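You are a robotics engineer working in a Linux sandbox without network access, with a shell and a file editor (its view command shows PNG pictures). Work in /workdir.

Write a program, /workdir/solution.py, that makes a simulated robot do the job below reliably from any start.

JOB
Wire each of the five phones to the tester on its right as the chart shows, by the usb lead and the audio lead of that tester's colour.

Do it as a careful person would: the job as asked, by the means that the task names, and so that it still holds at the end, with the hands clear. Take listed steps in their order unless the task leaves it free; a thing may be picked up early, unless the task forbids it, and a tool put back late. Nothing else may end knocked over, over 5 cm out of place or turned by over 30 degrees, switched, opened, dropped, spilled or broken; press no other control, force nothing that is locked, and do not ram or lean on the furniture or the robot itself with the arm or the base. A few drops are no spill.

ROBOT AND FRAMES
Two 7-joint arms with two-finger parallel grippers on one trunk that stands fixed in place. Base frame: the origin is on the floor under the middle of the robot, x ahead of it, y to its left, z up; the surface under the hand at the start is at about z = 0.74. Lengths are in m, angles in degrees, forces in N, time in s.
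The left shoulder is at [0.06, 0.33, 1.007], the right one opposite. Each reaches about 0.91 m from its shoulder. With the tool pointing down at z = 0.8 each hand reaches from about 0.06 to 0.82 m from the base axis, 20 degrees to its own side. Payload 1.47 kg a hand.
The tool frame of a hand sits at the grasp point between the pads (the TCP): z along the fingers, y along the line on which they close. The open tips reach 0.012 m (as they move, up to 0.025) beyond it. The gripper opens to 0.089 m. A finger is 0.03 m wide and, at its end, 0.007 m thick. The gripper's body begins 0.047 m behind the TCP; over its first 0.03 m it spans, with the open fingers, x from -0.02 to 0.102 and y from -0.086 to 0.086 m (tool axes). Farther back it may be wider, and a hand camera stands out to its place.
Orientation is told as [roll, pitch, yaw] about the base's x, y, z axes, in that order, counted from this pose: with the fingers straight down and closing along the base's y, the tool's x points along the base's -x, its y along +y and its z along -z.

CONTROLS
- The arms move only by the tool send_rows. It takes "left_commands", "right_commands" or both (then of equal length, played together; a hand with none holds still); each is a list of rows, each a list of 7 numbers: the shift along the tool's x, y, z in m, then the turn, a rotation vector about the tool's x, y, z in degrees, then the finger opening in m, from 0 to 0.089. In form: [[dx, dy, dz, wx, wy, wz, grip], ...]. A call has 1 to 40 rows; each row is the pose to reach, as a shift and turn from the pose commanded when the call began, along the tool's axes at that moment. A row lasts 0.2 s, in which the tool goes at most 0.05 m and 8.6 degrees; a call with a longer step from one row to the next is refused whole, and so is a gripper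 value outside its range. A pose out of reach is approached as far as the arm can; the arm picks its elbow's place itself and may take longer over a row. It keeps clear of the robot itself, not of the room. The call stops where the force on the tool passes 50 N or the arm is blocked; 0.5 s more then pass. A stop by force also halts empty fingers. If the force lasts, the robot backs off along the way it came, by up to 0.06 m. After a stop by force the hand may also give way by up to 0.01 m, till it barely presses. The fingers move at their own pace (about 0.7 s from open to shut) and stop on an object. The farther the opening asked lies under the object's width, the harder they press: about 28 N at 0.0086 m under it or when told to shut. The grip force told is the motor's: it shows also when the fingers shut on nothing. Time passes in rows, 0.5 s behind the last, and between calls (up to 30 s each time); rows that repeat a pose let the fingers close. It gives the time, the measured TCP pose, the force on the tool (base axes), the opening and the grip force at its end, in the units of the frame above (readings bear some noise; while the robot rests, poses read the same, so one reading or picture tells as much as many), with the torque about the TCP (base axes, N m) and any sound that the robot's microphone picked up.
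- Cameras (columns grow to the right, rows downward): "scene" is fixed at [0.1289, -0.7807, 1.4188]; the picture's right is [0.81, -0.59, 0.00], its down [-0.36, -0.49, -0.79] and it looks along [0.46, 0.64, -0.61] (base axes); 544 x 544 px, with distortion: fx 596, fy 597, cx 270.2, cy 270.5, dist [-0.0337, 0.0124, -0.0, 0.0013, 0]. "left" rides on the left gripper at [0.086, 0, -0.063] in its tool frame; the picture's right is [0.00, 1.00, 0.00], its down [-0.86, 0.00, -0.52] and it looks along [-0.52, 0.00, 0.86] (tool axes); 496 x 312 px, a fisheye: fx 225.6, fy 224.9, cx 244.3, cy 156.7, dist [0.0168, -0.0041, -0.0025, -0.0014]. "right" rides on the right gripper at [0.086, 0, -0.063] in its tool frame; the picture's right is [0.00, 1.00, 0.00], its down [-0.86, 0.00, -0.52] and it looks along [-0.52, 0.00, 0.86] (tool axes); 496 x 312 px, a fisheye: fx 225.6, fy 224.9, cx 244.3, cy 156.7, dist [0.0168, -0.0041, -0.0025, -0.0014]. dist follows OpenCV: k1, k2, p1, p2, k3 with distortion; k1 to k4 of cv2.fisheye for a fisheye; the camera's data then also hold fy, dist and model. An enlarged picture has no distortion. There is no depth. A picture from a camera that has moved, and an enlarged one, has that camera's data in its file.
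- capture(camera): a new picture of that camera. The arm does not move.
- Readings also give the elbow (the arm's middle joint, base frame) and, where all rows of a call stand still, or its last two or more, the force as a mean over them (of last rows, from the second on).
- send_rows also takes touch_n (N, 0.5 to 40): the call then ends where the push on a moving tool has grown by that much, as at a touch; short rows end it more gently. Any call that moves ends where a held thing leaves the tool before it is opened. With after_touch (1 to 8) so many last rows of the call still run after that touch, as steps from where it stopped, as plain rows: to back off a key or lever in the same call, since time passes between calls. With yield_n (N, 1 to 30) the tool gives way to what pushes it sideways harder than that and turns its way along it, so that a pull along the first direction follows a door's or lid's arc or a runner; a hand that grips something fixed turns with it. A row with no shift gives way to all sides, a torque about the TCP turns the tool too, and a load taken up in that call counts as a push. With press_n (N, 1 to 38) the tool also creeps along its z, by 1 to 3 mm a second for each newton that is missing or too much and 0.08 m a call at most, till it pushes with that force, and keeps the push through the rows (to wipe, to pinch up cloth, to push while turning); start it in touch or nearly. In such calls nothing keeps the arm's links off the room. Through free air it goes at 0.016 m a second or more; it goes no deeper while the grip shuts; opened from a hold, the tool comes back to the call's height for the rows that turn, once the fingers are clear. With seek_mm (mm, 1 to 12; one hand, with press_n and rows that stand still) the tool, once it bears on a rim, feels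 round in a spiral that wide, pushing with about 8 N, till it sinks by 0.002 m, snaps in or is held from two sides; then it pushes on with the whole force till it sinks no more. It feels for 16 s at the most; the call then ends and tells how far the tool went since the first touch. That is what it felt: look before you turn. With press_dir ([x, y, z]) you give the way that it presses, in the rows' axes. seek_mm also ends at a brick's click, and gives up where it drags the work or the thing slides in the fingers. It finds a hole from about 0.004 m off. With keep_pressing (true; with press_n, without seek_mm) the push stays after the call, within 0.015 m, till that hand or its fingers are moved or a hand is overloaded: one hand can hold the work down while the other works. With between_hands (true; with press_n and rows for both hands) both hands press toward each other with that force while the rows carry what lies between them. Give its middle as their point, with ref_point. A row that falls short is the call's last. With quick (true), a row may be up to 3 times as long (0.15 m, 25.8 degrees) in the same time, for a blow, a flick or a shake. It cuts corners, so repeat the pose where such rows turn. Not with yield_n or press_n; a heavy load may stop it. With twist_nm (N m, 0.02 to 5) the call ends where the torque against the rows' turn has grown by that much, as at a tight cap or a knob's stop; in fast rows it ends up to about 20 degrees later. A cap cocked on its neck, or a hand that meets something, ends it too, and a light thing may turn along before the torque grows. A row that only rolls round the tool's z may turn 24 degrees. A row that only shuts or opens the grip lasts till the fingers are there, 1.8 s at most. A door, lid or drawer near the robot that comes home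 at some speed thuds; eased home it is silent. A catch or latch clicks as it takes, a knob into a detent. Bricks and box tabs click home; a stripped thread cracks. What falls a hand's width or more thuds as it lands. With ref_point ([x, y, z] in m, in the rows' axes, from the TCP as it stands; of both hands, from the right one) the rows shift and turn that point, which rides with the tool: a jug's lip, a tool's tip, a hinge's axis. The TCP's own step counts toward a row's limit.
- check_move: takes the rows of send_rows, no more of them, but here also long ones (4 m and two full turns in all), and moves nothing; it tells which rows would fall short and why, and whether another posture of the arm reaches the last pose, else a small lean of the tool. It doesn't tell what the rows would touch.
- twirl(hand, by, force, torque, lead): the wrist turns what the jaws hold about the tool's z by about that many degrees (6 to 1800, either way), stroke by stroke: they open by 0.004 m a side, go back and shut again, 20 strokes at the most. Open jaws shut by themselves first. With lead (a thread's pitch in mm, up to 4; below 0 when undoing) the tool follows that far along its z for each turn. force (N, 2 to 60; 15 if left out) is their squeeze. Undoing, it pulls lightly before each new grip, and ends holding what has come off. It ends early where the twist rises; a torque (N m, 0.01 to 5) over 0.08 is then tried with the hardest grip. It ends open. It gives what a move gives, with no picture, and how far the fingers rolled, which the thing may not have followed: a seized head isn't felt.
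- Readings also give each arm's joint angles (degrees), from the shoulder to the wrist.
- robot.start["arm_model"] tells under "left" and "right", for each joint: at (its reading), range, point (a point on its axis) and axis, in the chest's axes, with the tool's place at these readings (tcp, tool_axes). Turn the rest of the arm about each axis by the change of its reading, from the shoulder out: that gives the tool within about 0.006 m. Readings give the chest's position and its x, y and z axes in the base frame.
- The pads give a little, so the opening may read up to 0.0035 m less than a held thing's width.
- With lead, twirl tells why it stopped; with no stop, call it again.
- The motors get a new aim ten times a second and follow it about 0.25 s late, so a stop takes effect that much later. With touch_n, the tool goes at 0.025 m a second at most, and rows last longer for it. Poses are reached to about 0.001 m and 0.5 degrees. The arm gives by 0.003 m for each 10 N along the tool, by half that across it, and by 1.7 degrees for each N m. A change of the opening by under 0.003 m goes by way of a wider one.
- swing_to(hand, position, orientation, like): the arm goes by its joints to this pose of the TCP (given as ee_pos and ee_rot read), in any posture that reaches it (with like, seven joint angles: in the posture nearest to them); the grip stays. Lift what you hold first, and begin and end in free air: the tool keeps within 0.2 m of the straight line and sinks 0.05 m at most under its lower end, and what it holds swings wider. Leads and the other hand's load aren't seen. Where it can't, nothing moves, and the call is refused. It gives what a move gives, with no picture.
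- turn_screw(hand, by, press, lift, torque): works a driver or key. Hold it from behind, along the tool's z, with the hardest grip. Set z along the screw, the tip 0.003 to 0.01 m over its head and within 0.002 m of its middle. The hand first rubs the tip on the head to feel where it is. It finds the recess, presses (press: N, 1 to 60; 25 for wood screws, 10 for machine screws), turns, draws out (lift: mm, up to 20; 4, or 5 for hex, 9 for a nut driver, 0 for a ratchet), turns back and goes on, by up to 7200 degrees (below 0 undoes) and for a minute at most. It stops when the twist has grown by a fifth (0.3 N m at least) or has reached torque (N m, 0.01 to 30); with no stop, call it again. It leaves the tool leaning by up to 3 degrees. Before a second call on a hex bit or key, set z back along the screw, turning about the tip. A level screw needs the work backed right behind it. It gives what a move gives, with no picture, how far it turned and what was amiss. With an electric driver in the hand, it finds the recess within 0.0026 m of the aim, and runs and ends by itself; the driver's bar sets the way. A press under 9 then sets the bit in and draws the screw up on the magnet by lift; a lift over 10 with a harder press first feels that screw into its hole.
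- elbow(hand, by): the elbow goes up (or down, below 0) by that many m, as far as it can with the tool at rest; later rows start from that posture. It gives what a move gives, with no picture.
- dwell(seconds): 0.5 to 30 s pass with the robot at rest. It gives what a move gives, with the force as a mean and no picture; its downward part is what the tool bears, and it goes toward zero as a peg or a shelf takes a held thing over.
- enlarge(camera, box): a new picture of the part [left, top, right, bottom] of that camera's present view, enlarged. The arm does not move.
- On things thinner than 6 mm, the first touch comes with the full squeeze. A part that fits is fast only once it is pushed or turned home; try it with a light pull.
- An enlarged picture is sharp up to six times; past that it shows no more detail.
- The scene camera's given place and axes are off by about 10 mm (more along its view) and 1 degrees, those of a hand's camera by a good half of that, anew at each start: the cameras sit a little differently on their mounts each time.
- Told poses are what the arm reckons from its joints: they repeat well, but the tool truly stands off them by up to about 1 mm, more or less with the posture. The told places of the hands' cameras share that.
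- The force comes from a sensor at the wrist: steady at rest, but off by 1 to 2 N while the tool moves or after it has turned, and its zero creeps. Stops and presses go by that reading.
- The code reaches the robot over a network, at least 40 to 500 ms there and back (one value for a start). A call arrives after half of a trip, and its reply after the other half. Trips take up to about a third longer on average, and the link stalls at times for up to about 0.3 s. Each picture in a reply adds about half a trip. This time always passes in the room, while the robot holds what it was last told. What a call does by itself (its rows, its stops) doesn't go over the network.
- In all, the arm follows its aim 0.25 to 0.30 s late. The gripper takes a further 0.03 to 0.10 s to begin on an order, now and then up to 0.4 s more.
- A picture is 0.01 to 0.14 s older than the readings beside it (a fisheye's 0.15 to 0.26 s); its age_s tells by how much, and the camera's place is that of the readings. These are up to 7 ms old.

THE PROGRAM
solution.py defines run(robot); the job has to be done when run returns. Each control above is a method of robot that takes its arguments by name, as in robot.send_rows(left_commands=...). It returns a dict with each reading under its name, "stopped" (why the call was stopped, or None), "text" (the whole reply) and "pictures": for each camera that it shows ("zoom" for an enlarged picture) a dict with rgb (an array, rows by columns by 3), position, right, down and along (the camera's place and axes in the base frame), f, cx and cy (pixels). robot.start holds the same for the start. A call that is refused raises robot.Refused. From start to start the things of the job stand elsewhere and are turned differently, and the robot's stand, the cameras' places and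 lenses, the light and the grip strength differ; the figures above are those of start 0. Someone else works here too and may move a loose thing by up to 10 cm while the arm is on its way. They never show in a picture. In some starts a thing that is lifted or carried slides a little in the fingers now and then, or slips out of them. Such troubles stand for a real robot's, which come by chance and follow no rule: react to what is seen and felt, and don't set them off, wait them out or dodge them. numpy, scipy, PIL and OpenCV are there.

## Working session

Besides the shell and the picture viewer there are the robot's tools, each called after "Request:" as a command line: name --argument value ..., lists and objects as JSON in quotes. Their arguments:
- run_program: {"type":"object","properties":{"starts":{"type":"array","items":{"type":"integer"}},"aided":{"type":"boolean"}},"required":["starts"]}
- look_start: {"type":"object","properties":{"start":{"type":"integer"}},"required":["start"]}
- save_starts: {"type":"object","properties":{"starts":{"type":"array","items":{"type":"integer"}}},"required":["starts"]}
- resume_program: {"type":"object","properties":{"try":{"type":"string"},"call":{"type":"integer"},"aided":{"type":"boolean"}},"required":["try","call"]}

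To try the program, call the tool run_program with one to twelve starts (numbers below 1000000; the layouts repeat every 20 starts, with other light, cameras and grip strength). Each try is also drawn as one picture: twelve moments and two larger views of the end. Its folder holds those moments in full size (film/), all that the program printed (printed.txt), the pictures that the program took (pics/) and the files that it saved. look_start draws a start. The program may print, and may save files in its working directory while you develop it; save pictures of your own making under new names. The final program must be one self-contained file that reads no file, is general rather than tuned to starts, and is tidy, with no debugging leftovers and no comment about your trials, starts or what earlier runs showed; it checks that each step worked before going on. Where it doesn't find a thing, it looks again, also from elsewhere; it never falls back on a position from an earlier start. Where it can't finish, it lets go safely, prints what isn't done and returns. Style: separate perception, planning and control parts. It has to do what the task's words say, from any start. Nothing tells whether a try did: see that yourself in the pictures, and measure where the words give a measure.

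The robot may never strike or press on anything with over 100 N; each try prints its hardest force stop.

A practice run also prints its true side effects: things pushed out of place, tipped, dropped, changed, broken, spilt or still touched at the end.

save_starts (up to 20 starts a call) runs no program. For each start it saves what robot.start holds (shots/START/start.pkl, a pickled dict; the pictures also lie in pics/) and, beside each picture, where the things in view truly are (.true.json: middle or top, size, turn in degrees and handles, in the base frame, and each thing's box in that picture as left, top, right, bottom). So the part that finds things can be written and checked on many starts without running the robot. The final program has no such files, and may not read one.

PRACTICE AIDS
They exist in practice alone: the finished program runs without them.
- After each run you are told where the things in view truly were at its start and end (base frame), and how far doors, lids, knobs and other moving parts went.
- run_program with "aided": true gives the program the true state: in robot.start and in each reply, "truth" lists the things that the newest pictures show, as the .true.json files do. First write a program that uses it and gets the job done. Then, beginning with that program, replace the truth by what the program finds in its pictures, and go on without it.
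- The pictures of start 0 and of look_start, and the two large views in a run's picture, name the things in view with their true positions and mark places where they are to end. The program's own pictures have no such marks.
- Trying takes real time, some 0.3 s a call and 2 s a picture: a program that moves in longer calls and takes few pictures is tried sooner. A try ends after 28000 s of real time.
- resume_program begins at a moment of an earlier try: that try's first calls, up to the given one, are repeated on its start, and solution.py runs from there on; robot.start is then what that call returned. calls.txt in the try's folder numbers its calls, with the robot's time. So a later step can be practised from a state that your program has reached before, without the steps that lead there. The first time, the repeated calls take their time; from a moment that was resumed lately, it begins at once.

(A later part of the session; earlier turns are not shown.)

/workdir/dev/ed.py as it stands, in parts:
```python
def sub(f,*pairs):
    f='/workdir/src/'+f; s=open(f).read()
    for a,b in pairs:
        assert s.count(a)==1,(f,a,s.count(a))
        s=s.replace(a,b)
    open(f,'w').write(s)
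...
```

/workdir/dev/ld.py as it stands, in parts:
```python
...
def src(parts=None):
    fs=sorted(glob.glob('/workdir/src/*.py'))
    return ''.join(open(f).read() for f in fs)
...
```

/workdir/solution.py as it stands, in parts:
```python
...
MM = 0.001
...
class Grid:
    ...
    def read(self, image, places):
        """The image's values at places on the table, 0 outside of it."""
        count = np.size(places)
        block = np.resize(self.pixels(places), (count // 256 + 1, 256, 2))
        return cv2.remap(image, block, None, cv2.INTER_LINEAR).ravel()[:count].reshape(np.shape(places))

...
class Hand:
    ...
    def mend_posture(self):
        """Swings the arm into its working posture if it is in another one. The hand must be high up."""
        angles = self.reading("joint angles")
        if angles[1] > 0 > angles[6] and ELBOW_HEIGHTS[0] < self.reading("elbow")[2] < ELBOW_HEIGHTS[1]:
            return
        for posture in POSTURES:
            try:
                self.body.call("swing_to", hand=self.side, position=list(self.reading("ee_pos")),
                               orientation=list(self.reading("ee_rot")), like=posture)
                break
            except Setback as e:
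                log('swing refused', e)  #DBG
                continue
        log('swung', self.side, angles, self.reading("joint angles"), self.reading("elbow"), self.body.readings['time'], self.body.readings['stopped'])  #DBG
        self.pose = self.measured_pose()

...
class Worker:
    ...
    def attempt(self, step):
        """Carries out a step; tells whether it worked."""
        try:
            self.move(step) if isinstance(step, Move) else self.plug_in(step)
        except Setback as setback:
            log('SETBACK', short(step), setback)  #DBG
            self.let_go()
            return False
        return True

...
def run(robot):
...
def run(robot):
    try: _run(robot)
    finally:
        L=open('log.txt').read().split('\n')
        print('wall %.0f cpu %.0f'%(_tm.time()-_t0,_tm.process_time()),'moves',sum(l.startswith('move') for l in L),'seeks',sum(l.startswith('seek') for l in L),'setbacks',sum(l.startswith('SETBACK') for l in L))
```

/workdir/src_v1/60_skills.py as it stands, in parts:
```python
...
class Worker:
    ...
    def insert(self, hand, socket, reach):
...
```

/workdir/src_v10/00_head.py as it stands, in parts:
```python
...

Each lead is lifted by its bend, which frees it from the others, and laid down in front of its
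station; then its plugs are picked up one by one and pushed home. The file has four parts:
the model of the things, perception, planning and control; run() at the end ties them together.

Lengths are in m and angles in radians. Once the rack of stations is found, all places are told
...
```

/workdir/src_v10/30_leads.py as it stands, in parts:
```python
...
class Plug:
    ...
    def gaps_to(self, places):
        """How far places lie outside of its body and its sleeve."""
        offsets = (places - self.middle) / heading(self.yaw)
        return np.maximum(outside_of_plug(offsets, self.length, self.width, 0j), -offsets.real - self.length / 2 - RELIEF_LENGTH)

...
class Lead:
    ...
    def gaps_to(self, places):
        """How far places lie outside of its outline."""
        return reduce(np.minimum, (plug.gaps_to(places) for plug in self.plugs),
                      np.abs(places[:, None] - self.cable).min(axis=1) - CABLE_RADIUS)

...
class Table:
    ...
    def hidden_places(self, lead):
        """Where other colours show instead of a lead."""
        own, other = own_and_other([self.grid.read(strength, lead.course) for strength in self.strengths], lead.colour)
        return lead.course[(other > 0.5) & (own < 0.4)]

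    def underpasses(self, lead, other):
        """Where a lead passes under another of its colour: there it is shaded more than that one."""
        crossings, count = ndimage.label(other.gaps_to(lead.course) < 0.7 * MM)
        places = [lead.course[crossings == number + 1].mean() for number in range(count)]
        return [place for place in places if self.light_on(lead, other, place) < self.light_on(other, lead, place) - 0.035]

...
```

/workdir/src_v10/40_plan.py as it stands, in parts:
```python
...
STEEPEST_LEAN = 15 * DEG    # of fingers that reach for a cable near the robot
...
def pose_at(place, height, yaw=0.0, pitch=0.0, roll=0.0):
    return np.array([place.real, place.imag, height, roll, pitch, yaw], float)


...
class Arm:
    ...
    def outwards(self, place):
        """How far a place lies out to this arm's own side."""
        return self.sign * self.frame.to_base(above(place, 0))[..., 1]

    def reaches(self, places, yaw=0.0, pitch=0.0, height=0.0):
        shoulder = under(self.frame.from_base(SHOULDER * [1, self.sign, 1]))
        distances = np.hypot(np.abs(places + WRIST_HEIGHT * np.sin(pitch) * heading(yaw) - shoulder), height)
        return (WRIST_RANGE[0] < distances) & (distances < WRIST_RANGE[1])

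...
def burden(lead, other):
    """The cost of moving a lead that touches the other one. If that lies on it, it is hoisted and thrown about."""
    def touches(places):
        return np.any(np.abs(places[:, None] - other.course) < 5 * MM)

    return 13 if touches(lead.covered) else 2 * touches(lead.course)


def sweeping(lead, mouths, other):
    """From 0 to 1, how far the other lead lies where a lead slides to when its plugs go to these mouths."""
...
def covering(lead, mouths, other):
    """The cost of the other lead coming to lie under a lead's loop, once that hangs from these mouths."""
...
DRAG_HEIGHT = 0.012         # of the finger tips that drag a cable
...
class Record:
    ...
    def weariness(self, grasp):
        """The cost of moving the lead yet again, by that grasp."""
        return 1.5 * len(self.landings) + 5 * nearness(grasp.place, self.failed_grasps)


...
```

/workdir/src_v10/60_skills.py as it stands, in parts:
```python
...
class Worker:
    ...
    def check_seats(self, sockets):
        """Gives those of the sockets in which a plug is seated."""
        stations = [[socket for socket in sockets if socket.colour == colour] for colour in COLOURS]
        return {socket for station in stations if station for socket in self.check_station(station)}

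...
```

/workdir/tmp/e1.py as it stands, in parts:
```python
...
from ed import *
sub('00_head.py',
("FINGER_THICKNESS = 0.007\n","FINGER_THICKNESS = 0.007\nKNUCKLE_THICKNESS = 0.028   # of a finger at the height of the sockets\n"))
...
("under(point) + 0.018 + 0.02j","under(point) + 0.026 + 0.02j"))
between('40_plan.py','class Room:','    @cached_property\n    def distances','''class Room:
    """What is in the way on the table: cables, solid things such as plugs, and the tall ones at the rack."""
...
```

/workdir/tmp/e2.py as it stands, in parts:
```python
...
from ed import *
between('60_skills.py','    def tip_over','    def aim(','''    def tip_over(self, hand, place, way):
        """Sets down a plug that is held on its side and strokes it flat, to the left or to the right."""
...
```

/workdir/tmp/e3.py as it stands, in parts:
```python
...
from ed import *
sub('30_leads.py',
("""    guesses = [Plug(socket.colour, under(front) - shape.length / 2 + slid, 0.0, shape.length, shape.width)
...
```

```bash
cd /workdir && python3 - <<'E'
import sys; sys.path.insert(0,'dev')
from ed import *
sub('00_head.py',('''Each lead is lifted by its bend, which frees it from the others, and laid down in front of its
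station; then its plugs are picked up one by one and pushed home. The file has four parts:
the model of the things, perception, planning and control; run() at the end ties them together.
''','''Before each step the hands' cameras survey the table, and the least risky step is picked: to
take a plug and push it home, to lift a lead by its bend and lay it down before its station, or to
get a lead out of another's way. At the end each socket is looked at, and a plug that stands out
or askew is pressed home. The file has four parts: the model of the things, perception, planning
and control; run() at the end ties them together.
'''))
E
cat > dev/clean.py <<'E'
import glob,re,ast,collections
s=''.join(open(f).read() for f in sorted(glob.glob('/workdir/src/*.py')))
s=''.join(l for l in s.splitlines(True) if '#DBG' not in l).replace('except Setback as e:','except Setback:').replace('except Setback as setback:','except Setback:').rstrip()+'\n'
t=ast.parse(s); open('/workdir/solution.py','w').write(s)
words=collections.Counter(re.findall(r'[A-Za-z_]\w*',s))
defs=[n.name for n in ast.walk(t) if isinstance(n,(ast.FunctionDef,ast.ClassDef))]+[n.id for n in ast.walk(t) if isinstance(n,ast.Name) and isinstance(n.ctx,ast.Store)]+[a.asname or a.name for n in ast.walk(t) if isinstance(n,(ast.Import,ast.ImportFrom)) for a in n.names]+[n.attr for n in ast.walk(t) if isinstance(n,ast.Attribute) and isinstance(n.ctx,ast.Store)]
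print('once:',sorted({d for d in defs if words[d]<2}))
import builtins
known=set(defs)|set(dir(builtins))|{a.arg for n in ast.walk(t) if isinstance(n,ast.arguments) for a in n.args+n.kwonlyargs+[x for x in (n.vararg,n.kwarg) if x]}|{n.name for n in ast.walk(t) if isinstance(n,ast.ExceptHandler)}
print('unknown:',{n.id for n in ast.walk(t) if isinstance(n,ast.Name)}-known)
print('lines',s.count('\n'),'long:',[(i+1,len(l)) for i,l in enumerate(s.split('\n')) if len(l)>132])
print('io:',re.findall(r'\b(?:open|print|log|save|truth|pickle)\(',s))
E
python3 dev/clean.py; grep -n "#" solution.py | grep -v "====" | cut -c1-170; awk 'length>132{print NR": "$0}' solution.py
```

```text
once: ['__str__']
unknown: set()
lines 1952 long: [(687, 143), (715, 148), (1170, 133), (1340, 142), (1347, 142), (1348, 146), (1365, 136), (1928, 135)]
io: ['log(', 'print(', 'print(', 'print(']
26:# Model: the robot and the things of the job
35:FINGER_REACH = 0.026        # from the TCP to the tips of nearly shut fingers
38:KNUCKLE_THICKNESS = 0.028   # of a finger at the height of the sockets
43:COLOURS = list(PAINTS)      # each paint is told by its hue in degrees and its saturation
47:RELIEF_LENGTH = 0.009       # of the sleeve between a plug's body and its cable
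50:EDGE_RADIUS = 0.002         # of a plug's body
58:    mouth: tuple            # half the width and half the height of its socket's mouth
59:    held_length: float      # of its outline, as the hand's camera sees it lying level in the fingers
60:    seated_length: float    # by which its body stands out from the face when it is home
69:# For each lead: the device, the kind of plug and the offset to the left of the station's middle.
77:PLATE_FRONT = -0.009        # the rack's base plate stands out in front of the face
154:# Perception: pictures
278:# Perception: the rack and its sockets
282:# The kinds of socket that are sought, how far off, at which depths of the camera, and how many a hand must see.
403:# Perception: plugs and cables
407:HALF_SHADE = 0.955          # between the light on the upper and on the lower cable at a crossing
568:    whole: bool             # whether its cable is followed all the way from one loose plug to the other
569:    covered: np.ndarray = None      # the places at which other leads are seen to lie on it
740:    if plug.length < shape.held_length - 2 * MM:    # it may reach farther ahead than it was sought
773:    if gap < -5 * MM:       # it lies on the table, under the socket
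777:# Planning: reach
781:WRIST_HEIGHT = 0.273        # above the finger tips
782:STEEPEST_LEAN = 15 * DEG    # of fingers that reach for a cable near the robot
783:WRIST_RANGE = (0.25, 0.694)     # of its distance from the shoulder
857:# Planning: grasps
860:GRASP_BACK = 0.018          # from a plug body's front to the middle of the fingers
861:RAISED_REACH = 0.135        # from the face, up to which a cable that is plugged in hangs higher than a loose plug lies
862:OVER_CABLES = 0.003         # a height at which the finger tips pass over cables and still get a plug
871:    height: float = None    # None: till they feel the table
874:    entry: complex = None   # where the fingers come down shut, if they have to push raised cables aside
992:# Planning: how leads get in each other's way
995:LOOP_REACH = 0.18           # from the face, of a lead that is plugged in
1032:# Planning: the next step
1035:CARRY_HEIGHT = 0.046        # of the finger tips that carry a plug
1036:DRAG_HEIGHT = 0.012         # of the finger tips that drag a cable
1037:HANG_LENGTH = 0.175         # of a lead that is held by its middle
1038:FLIGHT_HEIGHT = 0.22        # of the finger tips that carry it so
1039:LANDING_LEFTS = (0.05, -0.032)  # of its plugs from its bend, once it is laid down again
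1040:LANDING_LENGTH = 0.153      # from the middles of these plugs to the bend
1042:PARKING_LINES = {-0.215: 0, -0.19: 2}   # for the fronts of plugs that wait behind the loops, with their costs
1043:FARTHEST_CROSSING = 0.13    # of a raised hand to the other side, where the other hand waits
1044:OVERHANG = 0.04             # beyond the table's edge, up to which a bend sags little enough to be taken
1047:CLEARING_SHARE = 0.5        # of the risk in getting a lead out of the way; the rest comes anyway, when it is that lead's turn
1048:URGENCY = 20                # of a lead that is plugged in at one end only
1057:    refuge: complex = None  # a free place for it, should it not go in
1066:    width: float            # of what is taken
1067:    piece: np.ndarray       # of the lead round the grasp, by which it is found again
1069:    way: list               # of the finger tips, as long as the lead may catch on others
1070:    flight: list = ()       # their further way, with the lead hanging free
1077:    setbacks: list = field(default_factory=list)    # (socket, side) in plugging in, since it was last moved
1201:    # ---- Plugging in
1233:    # ---- The costs of laying things down on each of the LANDING_PLACES
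1271:    # ---- Moving a lead
1381:# Control: hands
1386:HOVER_HEIGHT = 0.075        # at which the finger tips clear the rack
1388:# Joint angles with the elbow out, which leave the wrist room to turn either way; the second
1389:# set gives the same shape with the shoulder turned round.
1392:FOLDED_ELBOW = 155          # degrees, beyond which the hand may meet its own upper arm
1525:        self.pop_heard = False      # as when a plug is pulled out
1560:# Control: the steps of the job
1565:READY_GAP = 0.046           # between the face and a plug that is being aimed
1566:DEEPEST_SAG = 0.014         # of a cable that lies beyond the table's edge
1567:STEEPEST_PITCH = -27 * DEG  # of a hand before a socket
1568:SWING_ROWS = 4              # in which a hanging lead swings to and fro
1571:# For the pictures in which the rack is sought: ahead and aside of the robot, height, and pitch in degrees.
1573:# For the pictures that calibrate a hand's camera: station, distance, height, then yaw, pitch and roll in degrees.
1577:# For the pictures of the table: the left hand's place, height and pitch in degrees, and how far aside it looks.
1580:# For the pictures of a wired station: the hand's offset from it, and how far a plug that is home may seem to stand out
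1581:# and askew. The last look only judges, and mends nothing.
1594:    # ---- Getting one's bearings
1629:    # ---- Looking and getting about
1698:    # ---- Taking and letting go
1772:    # ---- Moving a lead
1788:    # ---- Plugging in
1852:        if droop < -9 * DEG:    # it looks that long when a cable lies across its pin
1907:    # ---- The whole job
687:             lead.covered = np.concatenate([self.hidden_places(lead), *(self.underpasses(lead, other) for other in leads if other is not lead)])
715:         if np.abs(lead.cable - place).min() > 4 * MM and any(plug.gaps_to(place) < MM for plug in lead.plugs) or not (beside.any() and clear.any()):
1170:             return {other: burden(lead, other) + max(swept * sweeping(lead, mouths, other), is_loose * covering(lead, mouths, other))
1340:             fair = costs + 8 * (arm.outwards(targets) < 0) + 100 * ((arm.outwards(targets) < -0.08) | ~arm.reaches(targets, 0, STEEPEST_LEAN))
1347:             way = [pose_at(grasp.place, DRAG_HEIGHT, yaw + flip, first), pose_at(targets[best], DRAG_HEIGHT, yaw + flip + swings[best], last)]
1348:             yield (7 + cost + np.square((index - 26) / 8) + 8 * sum(leans) + abs(flip) / 3 + fair[best] + self.records[lead.key].weariness(grasp),
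1365:                 way = [pose_at(grasp.place - drawn * heading(yaw), height, yaw + flip), pose_at(targets[best], height, flip + overturn)]
1928:                 self.progress.seated = self.check_seats([socket for socket in self.progress.sockets if socket in self.progress.seated])
```

```bash
cd /workdir && python3 - <<'E'
import sys; sys.path.insert(0,'dev')
from ed import *
sub('30_leads.py',
('''            lead.covered = np.concatenate([self.hidden_places(lead), *(self.underpasses(lead, other) for other in leads if other is not lead)])
''','''            underpasses = [self.underpasses(lead, other) for other in leads if other is not lead]
            lead.covered = np.concatenate([self.hidden_places(lead), *underpasses])
'''),
('''        if np.abs(lead.cable - place).min() > 4 * MM and any(plug.gaps_to(place) < MM for plug in lead.plugs) or not (beside.any() and clear.any()):
''','''        at_plug = np.abs(lead.cable - place).min() > 4 * MM and any(plug.gaps_to(place) < MM for plug in lead.plugs)
        if at_plug or not (beside.any() and clear.any()):
'''))
sub('40_plan.py',
('''            return {other: burden(lead, other) + max(swept * sweeping(lead, mouths, other), is_loose * covering(lead, mouths, other))
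''','''            return {other: burden(lead, other)
                    + max(swept * sweeping(lead, mouths, other), is_loose * covering(lead, mouths, other))
'''),
('''            fair = costs + 8 * (arm.outwards(targets) < 0) + 100 * ((arm.outwards(targets) < -0.08) | ~arm.reaches(targets, 0, STEEPEST_LEAN))
''','''            too_far = (arm.outwards(targets) < -0.08) | ~arm.reaches(targets, 0, STEEPEST_LEAN)
            fair = costs + 8 * (arm.outwards(targets) < 0) + 100 * too_far
'''),
('''pose_at(grasp.place, DRAG_HEIGHT, yaw + flip, first), pose_at(targets[best], DRAG_HEIGHT, yaw + flip + swings[best], last)]
''','''pose_at(grasp.place, DRAG_HEIGHT, yaw + flip, first),
                   pose_at(targets[best], DRAG_HEIGHT, yaw + flip + swings[best], last)]
'''),
(''' + abs(flip) / 3 + fair[best] + self.records[lead.key].weariness(grasp),
''',''' + abs(flip) / 3 + fair[best]
                   + self.records[lead.key].weariness(grasp),
'''),
('''height, yaw + flip), pose_at(targets[best], height, flip + overturn)]
''','''height, yaw + flip),
                       pose_at(targets[best], height, flip + overturn)]
'''))
sub('60_skills.py',
('''                self.progress.seated = self.check_seats([socket for socket in self.progress.sockets if socket in self.progress.seated])
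''','''                wired = [socket for socket in self.progress.sockets if socket in self.progress.seated]
                self.progress.seated = self.check_seats(wired)
'''))
E
dev/mk.sh && timeout 100 python3 dev/t_plan.py 030:149 6 030:141 21; python3 dev/clean.py; cp solution.py tmp/clean_v11.py; rm -rf src_v11; cp -r src src_v11; tail -16 solution.py
```

```text
149:6 2+4s (-55.0,-280.0) pap/rr:18.2 pat/r(5)<gup/rr:18.6 rap/lb(7)<yut/lP:23.3 rap/l(8)<yut/lP:24.8 rup/lb(7)<yut/lP:26.1 rup/l(7)<yut/lP:26.8 gat/r(6)<bup/lr:27.8 gap/lb(7)<bup/lr:28.5 rup/lr(16)<yut/lP:35.4 but/r(4)<pap/rr:36.6 gap/lr(17)<bup/lr
141:21 2+1s (-224.5,-164.0) but/rb(8)<pat/rP:24.5 bup/lr(11)<pat/rP:27.5 put/r(3)<bap/rr:31.5 pap/rb(7)<bap/rr:32.5 pat/r(7)<bap/rr:32.9 pup/rr(8)<bap/rr:33.1 but/r(19)<pat/rP:35.9 bap/rr(7)<pat/rP:36.3 bat/rb(7)<pup/rr:37.4 bap/r(7)<pup/rr:37.8 pap/r
once: ['__str__']
unknown: set()
lines 1960 long: []
io: ['log(', 'print(', 'print(', 'print(']
        self.let_go()
        self.body.travel({hand: pose_at(under(hand.frame.from_base([0.42, hand.sign * 0.28, 0])), 0.3, hand.sign * 10 * DEG)
                          for hand in self.hands})


def run(robot):
    worker = Worker(robot)
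    for part in (worker.work, worker.withdraw):
        try:
            part()
        except (Setback, robot.Refused) as trouble:
            print(f"Broke off: {trouble}.")
    if worker.progress is None:
        print("Not done: no lead is plugged in.")
    else:
        print("\n".join(f"Not done: {socket}." for socket in worker.progress.open_sockets) or "All plugs are seated.")
```

Request:
run_program --starts '[160,161,162,163,164,165,166,167,168,169,170,171]'

```text
start 160: the program ran to its end; ended at 1486 s after 609 calls; force stops 0; side effects: none; picture: runs/034_start160/film.png
truly, at the start (base frame, m): red charging lead middle [0.37, 0.101, 0.743]; red small usb plug middle [0.468, 0.123, 0.744], turned -90.0 degrees; red wide usb plug middle [0.468, 0.081, 0.744], turned -90.0 degrees; red audio lead middle [0.34, 0.16, 0.742]; red audio plug middle [0.433, 0.205, 0.744], turned -76.0 degrees; red audio plug middle [0.443, 0.164, 0.744], turned -76.0 degrees; yellow charging lead middle [0.398, 0.369, 0.742]; yellow small usb plug middle [0.495, 0.345, 0.744], turned -116.0 degrees; yellow wide usb plug middle [0.477, 0.307, 0.744], turned -116.0 degrees; yellow audio lead middle [0.387, 0.027, 0.742]; yellow audio plug middle [0.489, 0.011, 0.744], turned -110.0 degrees; yellow audio plug middle [0.474, -0.029, 0.744], turned -109.0 degrees; green charging lead middle [0.405, -0.165, 0.742]; green small usb plug middle [0.504, -0.15, 0.744], turned -93.0 degrees; green wide usb plug middle [0.501, -0.192, 0.744], turned -93.0 degrees; green audio lead middle [0.44, 0.123, 0.742]
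truly, at the end (base frame, m): red charging lead middle [0.494, 0.285, 0.76]; red small usb plug middle [0.589, 0.306, 0.776], turned -90.0 degrees; red wide usb plug middle [0.589, 0.247, 0.776], turned -90.0 degrees; red audio lead middle [0.498, 0.263, 0.76]; red audio plug middle [0.593, 0.332, 0.776], turned -90.0 degrees; red audio plug middle [0.593, 0.215, 0.776], turned -90.0 degrees; yellow charging lead middle [0.555, 0.069, 0.757]; yellow small usb plug middle [0.589, 0.148, 0.776], turned -90.0 degrees; yellow wide usb plug middle [0.589, 0.089, 0.776], turned -90.0 degrees; yellow audio lead middle [0.497, 0.116, 0.758]; yellow audio plug middle [0.593, 0.174, 0.776], turned -90.0 degrees; yellow audio plug middle [0.593, 0.057, 0.776], turned -90.0 degrees; green charging lead middle [0.494, -0.037, 0.758]; green small usb plug middle [0.589, -0.009, 0.776], turned -90.0 degrees; green wide usb plug middle [0.589, -0.069, 0.776], turned -90.0 degrees; green audio lead middle [0.496, -0.043, 0.76]
All plugs are seated.

start 161: the program ran to its end; ended at 1554 s after 939 calls; force stops 0; side effects: none; picture: runs/034_start161/film.png
truly, at the start (base frame, m): red charging lead middle [0.445, 0.115, 0.742]; red small usb plug middle [0.53, 0.173, 0.744], turned -66.0 degrees; red wide usb plug middle [0.54, 0.134, 0.745], turned -64.0 degrees; red audio lead middle [0.499, 0.301, 0.742]; red audio plug middle [0.598, 0.27, 0.744], turned -119.0 degrees; red audio plug middle [0.577, 0.233, 0.744], turned -119.0 degrees; yellow charging lead middle [0.397, 0.339, 0.742]; yellow small usb plug middle [0.495, 0.353, 0.744], turned -94.0 degrees; yellow wide usb plug middle [0.493, 0.311, 0.745], turned -94.0 degrees; yellow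 audio lead middle [0.493, -0.007, 0.742]; yellow audio plug middle [0.59, 0.027, 0.744], turned -82.0 degrees; yellow audio plug middle [0.595, -0.014, 0.744], turned -82.0 degrees; green charging lead middle [0.479, -0.193, 0.742]; green small usb plug middle [0.568, -0.148, 0.744], turned -75.0 degrees; green wide usb plug middle [0.579, -0.188, 0.744], turned -75.0 degrees; green audio lead middle [0.513, 0.087, 0.743]
truly, at the end (base frame, m): red charging lead middle [0.543, 0.278, 0.76]; red small usb plug middle [0.639, 0.306, 0.776], turned -90.0 degrees; red wide usb plug middle [0.639, 0.247, 0.776], turned -90.0 degrees; red audio lead middle [0.547, 0.268, 0.759]; red audio plug middle [0.643, 0.332, 0.776], turned -90.0 degrees; red audio plug middle [0.643, 0.215, 0.776], turned -90.0 degrees; yellow charging lead middle [0.545, 0.117, 0.759]; yellow small usb plug middle [0.639, 0.148, 0.776], turned -90.0 degrees; yellow wide usb plug middle [0.639, 0.089, 0.776], turned -90.0 degrees; yellow audio lead middle [0.547, 0.117, 0.759]; yellow audio plug middle [0.643, 0.174, 0.776], turned -90.0 degrees; yellow audio plug middle [0.643, 0.057, 0.776], turned -90.0 degrees; green charging lead middle [0.579, -0.003, 0.762]; green small usb plug middle [0.639, -0.01, 0.776], turned -90.0 degrees; green wide usb plug middle [0.639, -0.069, 0.776], turned -90.0 degrees; green audio lead middle [0.547, -0.038, 0.758]
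Not done: green audio lead into the phone.

start 162: the program ran to its end; ended at 1740 s after 794 calls; force stops 0; side effects: none; picture: runs/034_start162/film.png
truly, at the start (base frame, m): red charging lead middle [0.534, 0.177, 0.742]; red small usb plug middle [0.634, 0.188, 0.744], turned -96.0 degrees; red wide usb plug middle [0.629, 0.147, 0.744], turned -96.0 degrees; red audio lead middle [0.463, 0.251, 0.742]; red audio plug middle [0.566, 0.253, 0.744], turned -100.0 degrees; red audio plug middle [0.558, 0.212, 0.744], turned -100.0 degrees; yellow charging lead middle [0.525, 0.353, 0.742]; yellow small usb plug middle [0.624, 0.34, 0.744], turned -109.0 degrees; yellow wide usb plug middle [0.61, 0.301, 0.744], turned -109.0 degrees; yellow audio lead middle [0.477, -0.01, 0.743]; yellow audio plug middle [0.582, 0.014, 0.744], turned -85.0 degrees; yellow audio plug middle [0.574, -0.026, 0.744], turned -84.0 degrees; green charging lead middle [0.556, -0.164, 0.742]; green small usb plug middle [0.656, -0.154, 0.744], turned -96.0 degrees; green wide usb plug middle [0.651, -0.196, 0.744], turned -96.0 degrees; green audio lead middle [0.565, 0.052, 0.742]
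truly, at the end (base frame, m): red charging lead middle [0.594, 0.276, 0.76]; red small usb plug middle [0.689, 0.306, 0.776], turned -90.0 degrees; red wide usb plug middle [0.689, 0.247, 0.776], turned -90.0 degrees; red audio lead middle [0.597, 0.275, 0.758]; red audio plug middle [0.693, 0.332, 0.776], turned -90.0 degrees; red audio plug middle [0.693, 0.215, 0.776], turned -90.0 degrees; yellow charging lead middle [0.594, 0.117, 0.759]; yellow small usb plug middle [0.689, 0.148, 0.776], turned -90.0 degrees; yellow wide usb plug middle [0.689, 0.089, 0.776], turned -90.0 degrees; yellow audio lead middle [0.596, 0.115, 0.761]; yellow audio plug middle [0.693, 0.174, 0.776], turned -90.0 degrees; yellow audio plug middle [0.693, 0.057, 0.776], turned -90.0 degrees; green charging lead middle [0.593, -0.04, 0.76]; green small usb plug middle [0.689, -0.009, 0.776], turned -90.0 degrees; green wide usb plug middle [0.689, -0.068, 0.776], turned -90.0 degrees; green audio lead middle [0.597, -0.035, 0.759]
All plugs are seated.

start 163: the program ran to its end; ended at 1157 s after 580 calls; force stops 0; side effects: none; picture: runs/034_start163/film.png
truly, at the start (base frame, m): red charging lead middle [0.355, 0.024, 0.742]; red small usb plug middle [0.441, 0.075, 0.744], turned -71.0 degrees; red wide usb plug middle [0.454, 0.035, 0.744], turned -71.0 degrees; red audio lead middle [0.406, 0.132, 0.742]; red audio plug middle [0.509, 0.141, 0.744], turned -97.0 degrees; red audio plug middle [0.504, 0.099, 0.744], turned -97.0 degrees; yellow charging lead middle [0.386, 0.235, 0.742]; yellow small usb plug middle [0.485, 0.248, 0.744], turned -94.0 degrees; yellow wide usb plug middle [0.482, 0.206, 0.744], turned -94.0 degrees; yellow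 audio lead middle [0.387, -0.119, 0.742]; yellow audio plug middle [0.486, -0.089, 0.744], turned -85.0 degrees; yellow audio plug middle [0.49, -0.13, 0.744], turned -85.0 degrees; green charging lead middle [0.326, -0.273, 0.742]; green small usb plug middle [0.42, -0.239, 0.744], turned -82.0 degrees; green wide usb plug middle [0.426, -0.28, 0.744], turned -82.0 degrees; green audio lead middle [0.362, -0.042, 0.742]
truly, at the end (base frame, m): red charging lead middle [0.444, 0.18, 0.76]; red small usb plug middle [0.539, 0.206, 0.776], turned -90.0 degrees; red wide usb plug middle [0.539, 0.147, 0.776], turned -90.0 degrees; red audio lead middle [0.447, 0.171, 0.759]; red audio plug middle [0.543, 0.232, 0.776], turned -90.0 degrees; red audio plug middle [0.543, 0.115, 0.776], turned -90.0 degrees; yellow charging lead middle [0.444, 0.017, 0.759]; yellow small usb plug middle [0.539, 0.048, 0.776], turned -90.0 degrees; yellow wide usb plug middle [0.539, -0.011, 0.776], turned -90.0 degrees; yellow audio lead middle [0.446, 0.014, 0.761]; yellow audio plug middle [0.543, 0.074, 0.776], turned -90.0 degrees; yellow audio plug middle [0.543, -0.043, 0.776], turned -90.0 degrees; green charging lead middle [0.443, -0.137, 0.76]; green small usb plug middle [0.539, -0.11, 0.776], turned -90.0 degrees; green wide usb plug middle [0.539, -0.169, 0.776], turned -90.0 degrees; green audio lead middle [0.447, -0.142, 0.759]
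All plugs are seated.

start 164: the program ran to its end; ended at 1329 s after 640 calls; force stops 0; side effects: none; picture: runs/034_start164/film.png
truly, at the start (base frame, m): red charging lead middle [0.382, 0.188, 0.742]; red small usb plug middle [0.48, 0.168, 0.744], turned -114.0 degrees; red wide usb plug middle [0.463, 0.13, 0.744], turned -113.0 degrees; red audio lead middle [0.442, 0.169, 0.745]; red audio plug middle [0.542, 0.183, 0.744], turned -92.0 degrees; red audio plug middle [0.541, 0.141, 0.744], turned -92.0 degrees; yellow charging lead middle [0.372, 0.354, 0.742]; yellow small usb plug middle [0.468, 0.326, 0.744], turned -118.0 degrees; yellow wide usb plug middle [0.447, 0.289, 0.744], turned -118.0 degrees; yellow audio lead middle [0.417, 0.039, 0.742]; yellow audio plug middle [0.515, 0.007, 0.744], turned -120.0 degrees; yellow audio plug middle [0.494, -0.029, 0.744], turned -120.0 degrees; green charging lead middle [0.439, -0.166, 0.742]; green small usb plug middle [0.537, -0.145, 0.744], turned -90.0 degrees; green wide usb plug middle [0.537, -0.187, 0.744], turned -90.0 degrees; green audio lead middle [0.432, 0.113, 0.746]
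truly, at the end (base frame, m): red charging lead middle [0.494, 0.277, 0.759]; red small usb plug middle [0.589, 0.306, 0.776], turned -90.0 degrees; red wide usb plug middle [0.589, 0.247, 0.776], turned -90.0 degrees; red audio lead middle [0.496, 0.276, 0.759]; red audio plug middle [0.593, 0.332, 0.776], turned -90.0 degrees; red audio plug middle [0.593, 0.215, 0.776], turned -89.0 degrees; yellow charging lead middle [0.494, 0.12, 0.758]; yellow small usb plug middle [0.589, 0.148, 0.776], turned -90.0 degrees; yellow wide usb plug middle [0.589, 0.089, 0.776], turned -90.0 degrees; yellow audio lead middle [0.496, 0.115, 0.76]; yellow audio plug middle [0.593, 0.174, 0.776], turned -90.0 degrees; yellow audio plug middle [0.593, 0.057, 0.776], turned -90.0 degrees; green charging lead middle [0.496, -0.025, 0.76]; green small usb plug middle [0.589, -0.01, 0.776], turned -90.0 degrees; green wide usb plug middle [0.588, -0.069, 0.776], turned -90.0 degrees; green audio lead middle [0.497, -0.037, 0.76]
All plugs are seated.

start 165: the program ran to its end; ended at 1346 s after 549 calls; force stops 0; side effects: none; picture: runs/034_start165/film.png
truly, at the start (base frame, m): red charging lead middle [0.462, 0.21, 0.742]; red small usb plug middle [0.562, 0.217, 0.744], turned -98.0 degrees; red wide usb plug middle [0.556, 0.175, 0.744], turned -98.0 degrees; red audio lead middle [0.537, 0.255, 0.742]; red audio plug middle [0.632, 0.286, 0.744], turned -76.0 degrees; red audio plug middle [0.642, 0.246, 0.744], turned -76.0 degrees; yellow charging lead middle [0.442, 0.355, 0.742]; yellow small usb plug middle [0.54, 0.375, 0.744], turned -91.0 degrees; yellow wide usb plug middle [0.539, 0.333, 0.744], turned -91.0 degrees; yellow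 audio lead middle [0.554, -0.026, 0.742]; yellow audio plug middle [0.642, 0.028, 0.744], turned -70.0 degrees; yellow audio plug middle [0.656, -0.012, 0.744], turned -70.0 degrees; green charging lead middle [0.531, -0.125, 0.743]; green small usb plug middle [0.626, -0.102, 0.744], turned -86.0 degrees; green wide usb plug middle [0.632, -0.143, 0.744], turned -89.0 degrees; green audio lead middle [0.559, 0.141, 0.742]
truly, at the end (base frame, m): red charging lead middle [0.594, 0.329, 0.76]; red small usb plug middle [0.689, 0.356, 0.776], turned -90.0 degrees; red wide usb plug middle [0.689, 0.297, 0.776], turned -90.0 degrees; red audio lead middle [0.597, 0.331, 0.759]; red audio plug middle [0.693, 0.382, 0.776], turned -91.0 degrees; red audio plug middle [0.693, 0.265, 0.776], turned -90.0 degrees; yellow charging lead middle [0.594, 0.168, 0.759]; yellow small usb plug middle [0.689, 0.198, 0.776], turned -90.0 degrees; yellow wide usb plug middle [0.689, 0.139, 0.776], turned -90.0 degrees; yellow audio lead middle [0.596, 0.166, 0.761]; yellow audio plug middle [0.693, 0.224, 0.776], turned -90.0 degrees; yellow audio plug middle [0.693, 0.107, 0.776], turned -90.0 degrees; green charging lead middle [0.593, 0.01, 0.761]; green small usb plug middle [0.689, 0.04, 0.776], turned -90.0 degrees; green wide usb plug middle [0.689, -0.019, 0.776], turned -90.0 degrees; green audio lead middle [0.598, -0.002, 0.759]
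All plugs are seated.

start 166: the program ran to its end; ended at 1490 s after 790 calls; force stops 0; side effects: none; picture: runs/034_start166/film.png
truly, at the start (base frame, m): red charging lead middle [0.383, 0.128, 0.742]; red small usb plug middle [0.46, 0.192, 0.744], turned -62.0 degrees; red wide usb plug middle [0.479, 0.154, 0.744], turned -62.0 degrees; red audio lead middle [0.446, 0.279, 0.742]; red audio plug middle [0.549, 0.284, 0.744], turned -99.0 degrees; red audio plug middle [0.543, 0.243, 0.744], turned -99.0 degrees; yellow charging lead middle [0.366, 0.352, 0.742]; yellow small usb plug middle [0.463, 0.327, 0.744], turned -116.0 degrees; yellow wide usb plug middle [0.443, 0.289, 0.745], turned -116.0 degrees; yellow audio lead middle [0.439, -0.007, 0.742]; yellow audio plug middle [0.537, 0.026, 0.744], turned -83.0 degrees; yellow audio plug middle [0.542, -0.016, 0.744], turned -83.0 degrees; green charging lead middle [0.384, -0.184, 0.743]; green small usb plug middle [0.478, -0.154, 0.744], turned -86.0 degrees; green wide usb plug middle [0.486, -0.193, 0.744], turned -83.0 degrees; green audio lead middle [0.363, 0.01, 0.743]
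truly, at the end (base frame, m): red charging lead middle [0.494, 0.28, 0.76]; red small usb plug middle [0.589, 0.306, 0.776], turned -90.0 degrees; red wide usb plug middle [0.589, 0.247, 0.776], turned -90.0 degrees; red audio lead middle [0.496, 0.272, 0.759]; red audio plug middle [0.593, 0.332, 0.776], turned -90.0 degrees; red audio plug middle [0.593, 0.215, 0.776], turned -91.0 degrees; yellow charging lead middle [0.497, 0.132, 0.758]; yellow small usb plug middle [0.589, 0.148, 0.776], turned -90.0 degrees; yellow wide usb plug middle [0.589, 0.089, 0.776], turned -90.0 degrees; yellow audio lead middle [0.496, 0.117, 0.759]; yellow audio plug middle [0.593, 0.174, 0.776], turned -90.0 degrees; yellow audio plug middle [0.593, 0.057, 0.776], turned -90.0 degrees; green charging lead middle [0.495, -0.043, 0.759]; green small usb plug middle [0.589, -0.01, 0.776], turned -90.0 degrees; green wide usb plug middle [0.589, -0.069, 0.776], turned -90.0 degrees; green audio lead middle [0.496, -0.041, 0.759]
All plugs are seated.

start 167: the program ran to its end; ended at 1593 s after 707 calls; force stops 0; side effects: none; picture: runs/034_start167/film.png
truly, at the start (base frame, m): red charging lead middle [0.498, 0.104, 0.744]; red small usb plug middle [0.593, 0.139, 0.744], turned -79.0 degrees; red wide usb plug middle [0.596, 0.1, 0.744], turned -82.0 degrees; red audio lead middle [0.417, 0.194, 0.742]; red audio plug middle [0.519, 0.198, 0.744], turned -98.0 degrees; red audio plug middle [0.516, 0.163, 0.744], turned -98.0 degrees; yellow charging lead middle [0.473, 0.23, 0.743]; yellow small usb plug middle [0.556, 0.287, 0.744], turned -68.0 degrees; yellow wide usb plug middle [0.57, 0.247, 0.744], turned -69.0 degrees; yellow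 audio lead middle [0.503, -0.037, 0.742]; yellow audio plug middle [0.606, -0.033, 0.744], turned -100.0 degrees; yellow audio plug middle [0.599, -0.075, 0.744], turned -100.0 degrees; green charging lead middle [0.412, -0.214, 0.742]; green small usb plug middle [0.507, -0.184, 0.744], turned -84.0 degrees; green wide usb plug middle [0.511, -0.225, 0.744], turned -84.0 degrees; green audio lead middle [0.494, 0.08, 0.744]
truly, at the end (base frame, m): red charging lead middle [0.544, 0.23, 0.76]; red small usb plug middle [0.639, 0.256, 0.776], turned -90.0 degrees; red wide usb plug middle [0.639, 0.197, 0.776], turned -90.0 degrees; red audio lead middle [0.546, 0.222, 0.759]; red audio plug middle [0.643, 0.282, 0.776], turned -90.0 degrees; red audio plug middle [0.643, 0.165, 0.776], turned -90.0 degrees; yellow charging lead middle [0.545, 0.059, 0.761]; yellow small usb plug middle [0.639, 0.098, 0.776], turned -90.0 degrees; yellow wide usb plug middle [0.639, 0.039, 0.777], turned -90.0 degrees; yellow audio lead middle [0.546, 0.067, 0.759]; yellow audio plug middle [0.643, 0.124, 0.776], turned -90.0 degrees; yellow audio plug middle [0.643, 0.007, 0.776], turned -90.0 degrees; green charging lead middle [0.544, -0.089, 0.759]; green small usb plug middle [0.639, -0.06, 0.776], turned -90.0 degrees; green wide usb plug middle [0.639, -0.119, 0.776], turned -90.0 degrees; green audio lead middle [0.546, -0.088, 0.763]
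All plugs are seated.

start 168: the program ran to its end; ended at 1278 s after 651 calls; force stops 0; side effects: none; picture: runs/034_start168/film.png
truly, at the start (base frame, m): red charging lead middle [0.525, 0.238, 0.742]; red small usb plug middle [0.625, 0.228, 0.744], turned -107.0 degrees; red wide usb plug middle [0.612, 0.188, 0.744], turned -107.0 degrees; red audio lead middle [0.535, 0.328, 0.742]; red audio plug middle [0.633, 0.358, 0.744], turned -85.0 degrees; red audio plug middle [0.637, 0.317, 0.744], turned -85.0 degrees; yellow charging lead middle [0.433, 0.334, 0.742]; yellow small usb plug middle [0.523, 0.379, 0.744], turned -76.0 degrees; yellow wide usb plug middle [0.533, 0.338, 0.744], turned -75.0 degrees; yellow audio lead middle [0.544, 0.043, 0.743]; yellow audio plug middle [0.649, 0.062, 0.744], turned -90.0 degrees; yellow audio plug middle [0.642, 0.027, 0.744], turned -87.0 degrees; green charging lead middle [0.543, -0.134, 0.742]; green small usb plug middle [0.637, -0.101, 0.744], turned -82.0 degrees; green wide usb plug middle [0.643, -0.142, 0.744], turned -82.0 degrees; green audio lead middle [0.476, 0.107, 0.742]
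truly, at the end (base frame, m): red charging lead middle [0.594, 0.328, 0.76]; red small usb plug middle [0.689, 0.356, 0.776], turned -90.0 degrees; red wide usb plug middle [0.689, 0.297, 0.776], turned -90.0 degrees; red audio lead middle [0.597, 0.325, 0.758]; red audio plug middle [0.693, 0.382, 0.776], turned -90.0 degrees; red audio plug middle [0.693, 0.265, 0.776], turned -90.0 degrees; yellow charging lead middle [0.594, 0.173, 0.758]; yellow small usb plug middle [0.689, 0.198, 0.776], turned -90.0 degrees; yellow wide usb plug middle [0.689, 0.139, 0.776], turned -90.0 degrees; yellow audio lead middle [0.596, 0.163, 0.761]; yellow audio plug middle [0.693, 0.224, 0.776], turned -90.0 degrees; yellow audio plug middle [0.693, 0.107, 0.776], turned -90.0 degrees; green charging lead middle [0.594, 0.017, 0.76]; green small usb plug middle [0.689, 0.04, 0.776], turned -90.0 degrees; green wide usb plug middle [0.689, -0.018, 0.776], turned -90.0 degrees; green audio lead middle [0.597, 0.01, 0.758]
All plugs are seated.

start 169: the program ran to its end; ended at 1331 s after 670 calls; force stops 0; side effects: none; picture: runs/034_start169/film.png
truly, at the start (base frame, m): red charging lead middle [0.413, 0.153, 0.742]; red small usb plug middle [0.51, 0.174, 0.744], turned -90.0 degrees; red wide usb plug middle [0.511, 0.132, 0.744], turned -91.0 degrees; red audio lead middle [0.312, 0.147, 0.741]; red audio plug middle [0.419, 0.156, 0.744], turned -92.0 degrees; red audio plug middle [0.406, 0.117, 0.744], turned -94.0 degrees; yellow charging lead middle [0.456, 0.294, 0.742]; yellow small usb plug middle [0.546, 0.338, 0.744], turned -76.0 degrees; yellow wide usb plug middle [0.556, 0.297, 0.744], turned -76.0 degrees; yellow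 audio lead middle [0.408, 0.017, 0.742]; yellow audio plug middle [0.513, 0.0, 0.744], turned -109.0 degrees; yellow audio plug middle [0.493, -0.037, 0.744], turned -109.0 degrees; green charging lead middle [0.39, -0.205, 0.743]; green small usb plug middle [0.46, -0.133, 0.744], turned -55.0 degrees; green wide usb plug middle [0.483, -0.168, 0.745], turned -59.0 degrees; green audio lead middle [0.398, 0.063, 0.743]
truly, at the end (base frame, m): red charging lead middle [0.493, 0.276, 0.76]; red small usb plug middle [0.589, 0.306, 0.776], turned -90.0 degrees; red wide usb plug middle [0.589, 0.247, 0.776], turned -90.0 degrees; red audio lead middle [0.496, 0.274, 0.761]; red audio plug middle [0.593, 0.332, 0.776], turned -90.0 degrees; red audio plug middle [0.593, 0.215, 0.776], turned -91.0 degrees; yellow charging lead middle [0.494, 0.116, 0.76]; yellow small usb plug middle [0.589, 0.148, 0.776], turned -90.0 degrees; yellow wide usb plug middle [0.589, 0.089, 0.776], turned -90.0 degrees; yellow audio lead middle [0.497, 0.114, 0.758]; yellow audio plug middle [0.593, 0.174, 0.776], turned -90.0 degrees; yellow audio plug middle [0.593, 0.057, 0.776], turned -90.0 degrees; green charging lead middle [0.494, -0.044, 0.76]; green small usb plug middle [0.589, -0.009, 0.776], turned -90.0 degrees; green wide usb plug middle [0.589, -0.069, 0.776], turned -90.0 degrees; green audio lead middle [0.497, -0.042, 0.759]
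All plugs are seated.

start 170: the program ran to its end; ended at 971 s after 502 calls; force stops 0; side effects: none; picture: runs/034_start170/film.png
truly, at the start (base frame, m): red charging lead middle [0.412, 0.151, 0.742]; red small usb plug middle [0.509, 0.175, 0.744], turned -88.0 degrees; red wide usb plug middle [0.51, 0.133, 0.744], turned -88.0 degrees; red audio lead middle [0.506, 0.196, 0.742]; red audio plug middle [0.59, 0.23, 0.744], turned -59.0 degrees; red audio plug middle [0.612, 0.194, 0.744], turned -59.0 degrees; yellow charging lead middle [0.441, 0.313, 0.742]; yellow small usb plug middle [0.535, 0.346, 0.744], turned -82.0 degrees; yellow wide usb plug middle [0.54, 0.305, 0.744], turned -82.0 degrees; yellow audio lead middle [0.474, 0.015, 0.742]; yellow audio plug middle [0.577, 0.018, 0.744], turned -100.0 degrees; yellow audio plug middle [0.57, -0.023, 0.744], turned -100.0 degrees; green charging lead middle [0.492, -0.129, 0.742]; green small usb plug middle [0.59, -0.142, 0.744], turned -109.0 degrees; green wide usb plug middle [0.579, -0.182, 0.744], turned -109.0 degrees; green audio lead middle [0.48, 0.106, 0.742]
truly, at the end (base frame, m): red charging lead middle [0.544, 0.282, 0.759]; red small usb plug middle [0.639, 0.306, 0.776], turned -90.0 degrees; red wide usb plug middle [0.639, 0.247, 0.776], turned -90.0 degrees; red audio lead middle [0.55, 0.291, 0.761]; red audio plug middle [0.643, 0.332, 0.776], turned -90.0 degrees; red audio plug middle [0.643, 0.215, 0.776], turned -90.0 degrees; yellow charging lead middle [0.543, 0.117, 0.76]; yellow small usb plug middle [0.639, 0.148, 0.776], turned -90.0 degrees; yellow wide usb plug middle [0.639, 0.089, 0.776], turned -90.0 degrees; yellow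 audio lead middle [0.547, 0.116, 0.759]; yellow audio plug middle [0.643, 0.174, 0.776], turned -90.0 degrees; yellow audio plug middle [0.643, 0.057, 0.776], turned -90.0 degrees; green charging lead middle [0.544, -0.037, 0.759]; green small usb plug middle [0.639, -0.01, 0.776], turned -90.0 degrees; green wide usb plug middle [0.639, -0.068, 0.776], turned -90.0 degrees; green audio lead middle [0.547, -0.051, 0.761]
All plugs are seated.

start 171: the program ran to its end; ended at 1635 s after 710 calls; force stops 1, the hardest at 50 N; side effects: none; picture: runs/034_start171/film.png
truly, at the start (base frame, m): red charging lead middle [0.327, 0.141, 0.743]; red small usb plug middle [0.418, 0.187, 0.744], turned -72.0 degrees; red wide usb plug middle [0.424, 0.149, 0.744], turned -75.0 degrees; red audio lead middle [0.405, 0.246, 0.742]; red audio plug middle [0.498, 0.291, 0.744], turned -76.0 degrees; red audio plug middle [0.508, 0.25, 0.744], turned -76.0 degrees; yellow charging lead middle [0.312, 0.372, 0.742]; yellow small usb plug middle [0.405, 0.335, 0.744], turned -124.0 degrees; yellow wide usb plug middle [0.381, 0.301, 0.744], turned -124.0 degrees; yellow audio lead middle [0.374, 0.018, 0.742]; yellow audio plug middle [0.477, 0.006, 0.744], turned -109.0 degrees; yellow audio plug middle [0.463, -0.034, 0.744], turned -109.0 degrees; green charging lead middle [0.312, -0.15, 0.744]; green small usb plug middle [0.409, -0.146, 0.744], turned -98.0 degrees; green wide usb plug middle [0.409, -0.182, 0.745], turned -100.0 degrees; green audio lead middle [0.401, 0.141, 0.742]
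truly, at the end (base frame, m): red charging lead middle [0.445, 0.273, 0.761]; red small usb plug middle [0.539, 0.306, 0.776], turned -90.0 degrees; red wide usb plug middle [0.539, 0.247, 0.776], turned -90.0 degrees; red audio lead middle [0.446, 0.274, 0.759]; red audio plug middle [0.543, 0.332, 0.776], turned -90.0 degrees; red audio plug middle [0.543, 0.215, 0.776], turned -90.0 degrees; yellow charging lead middle [0.444, 0.112, 0.759]; yellow small usb plug middle [0.539, 0.148, 0.776], turned -90.0 degrees; yellow wide usb plug middle [0.539, 0.089, 0.776], turned -90.0 degrees; yellow audio lead middle [0.446, 0.116, 0.759]; yellow audio plug middle [0.543, 0.174, 0.776], turned -90.0 degrees; yellow audio plug middle [0.543, 0.057, 0.776], turned -90.0 degrees; green charging lead middle [0.444, -0.038, 0.759]; green small usb plug middle [0.539, -0.01, 0.776], turned -90.0 degrees; green wide usb plug middle [0.539, -0.069, 0.776], turned -90.0 degrees; green audio lead middle [0.446, -0.043, 0.761]
All plugs are seated.
```

```bash
cd /workdir && ls runs/034_start160 runs/034_start160/film && ls runs/034_start160/pics | wc -l && ls runs/034_start160/pics | tail -8 && tail -25 runs/034_start160/calls.txt | cut -c1-200; cat dev/last_seats.py; cat runs/034_start160/pics/$(ls runs/034_start160/pics | grep json | tail -1) | head -c 700
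```

```text
runs/034_start160:
calls.txt
film
film.png
pics
printed.txt
solution.py

runs/034_start160/film:
00_0s.png
01_40s.png
02_97s.png
03_158s.png
04_235s.png
05_341s.png
06_486s.png
07_678s.png
08_939s.png
09_1106s.png
10_1305s.png
11_1486s.png
442
658_zoom.json
658_zoom.png
660_zoom.json
660_zoom.png
662_zoom.json
662_zoom.png
664_zoom.json
664_zoom.png
585 1435.1 s enlarge
586 1435.8 s enlarge
587 1436.4 s enlarge
588 1440.5 s send_rows
589 1440.9 s enlarge
590 1443.9 s send_rows
591 1446.3 s send_rows
592 1447.9 s send_rows
593 1449.3 s send_rows
594 1455.6 s send_rows
595 1456.0 s enlarge
596 1460.9 s send_rows
597 1462.1 s send_rows
598 1464.3 s send_rows
599 1467.2 s send_rows
600 1467.6 s enlarge
601 1470.4 s send_rows
602 1470.8 s enlarge
603 1475.0 s send_rows
604 1475.4 s enlarge
605 1478.2 s send_rows
606 1478.8 s enlarge
607 1481.6 s send_rows
608 1482.0 s enlarge
609 1485.3 s send_rows
# the last seat pictures of each station of some runs
import sys; sys.path.insert(0,'dev')
from ld import *
rows=[]
for run in sys.argv[1:]:
    last={}
    for f in sorted(glob.glob(f'runs/{run}/seat*.pkl'))[-14:]:
        view,socks=lp(f); last[socks[0].colour]=view
    row=[]
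    for i,c in enumerate(COLOURS):
        v=last[c]; left=(2-i)*STATION_PITCH
        A,L=np.meshgrid(np.arange(0.006,-0.055,-0.0004),left+np.arange(0.076,-0.076,-0.0004),indexing='ij')
        px=v.project(np.stack([A,L,0*A+SOCKET_HEIGHT],-1).reshape(-1,3)).reshape(*A.shape,2).astype(np.float32)
        im=cv2.remap(np.ascontiguousarray(v.rgb[:,:,::-1]),px[...,0],px[...,1],cv2.INTER_LINEAR)
        cv2.putText(im,run[9:],(3,im.shape[0]-4),0,0.45,(255,0,255),1); row.append(im)
    rows.append(np.hstack(row))
cv2.imwrite('tmp/a.png',np.vstack(rows))
{"position": [0.495, -0.3584, 0.9586], "right": [0.0009, 1.0, -0.0005], "down": [0.8573, -0.0005, 0.5147], "along": [0.5147, -0.0009, -0.8573], "f": 630.2, "cx": 255.3, "cy": 317.5, "age_s": 0.246}
```

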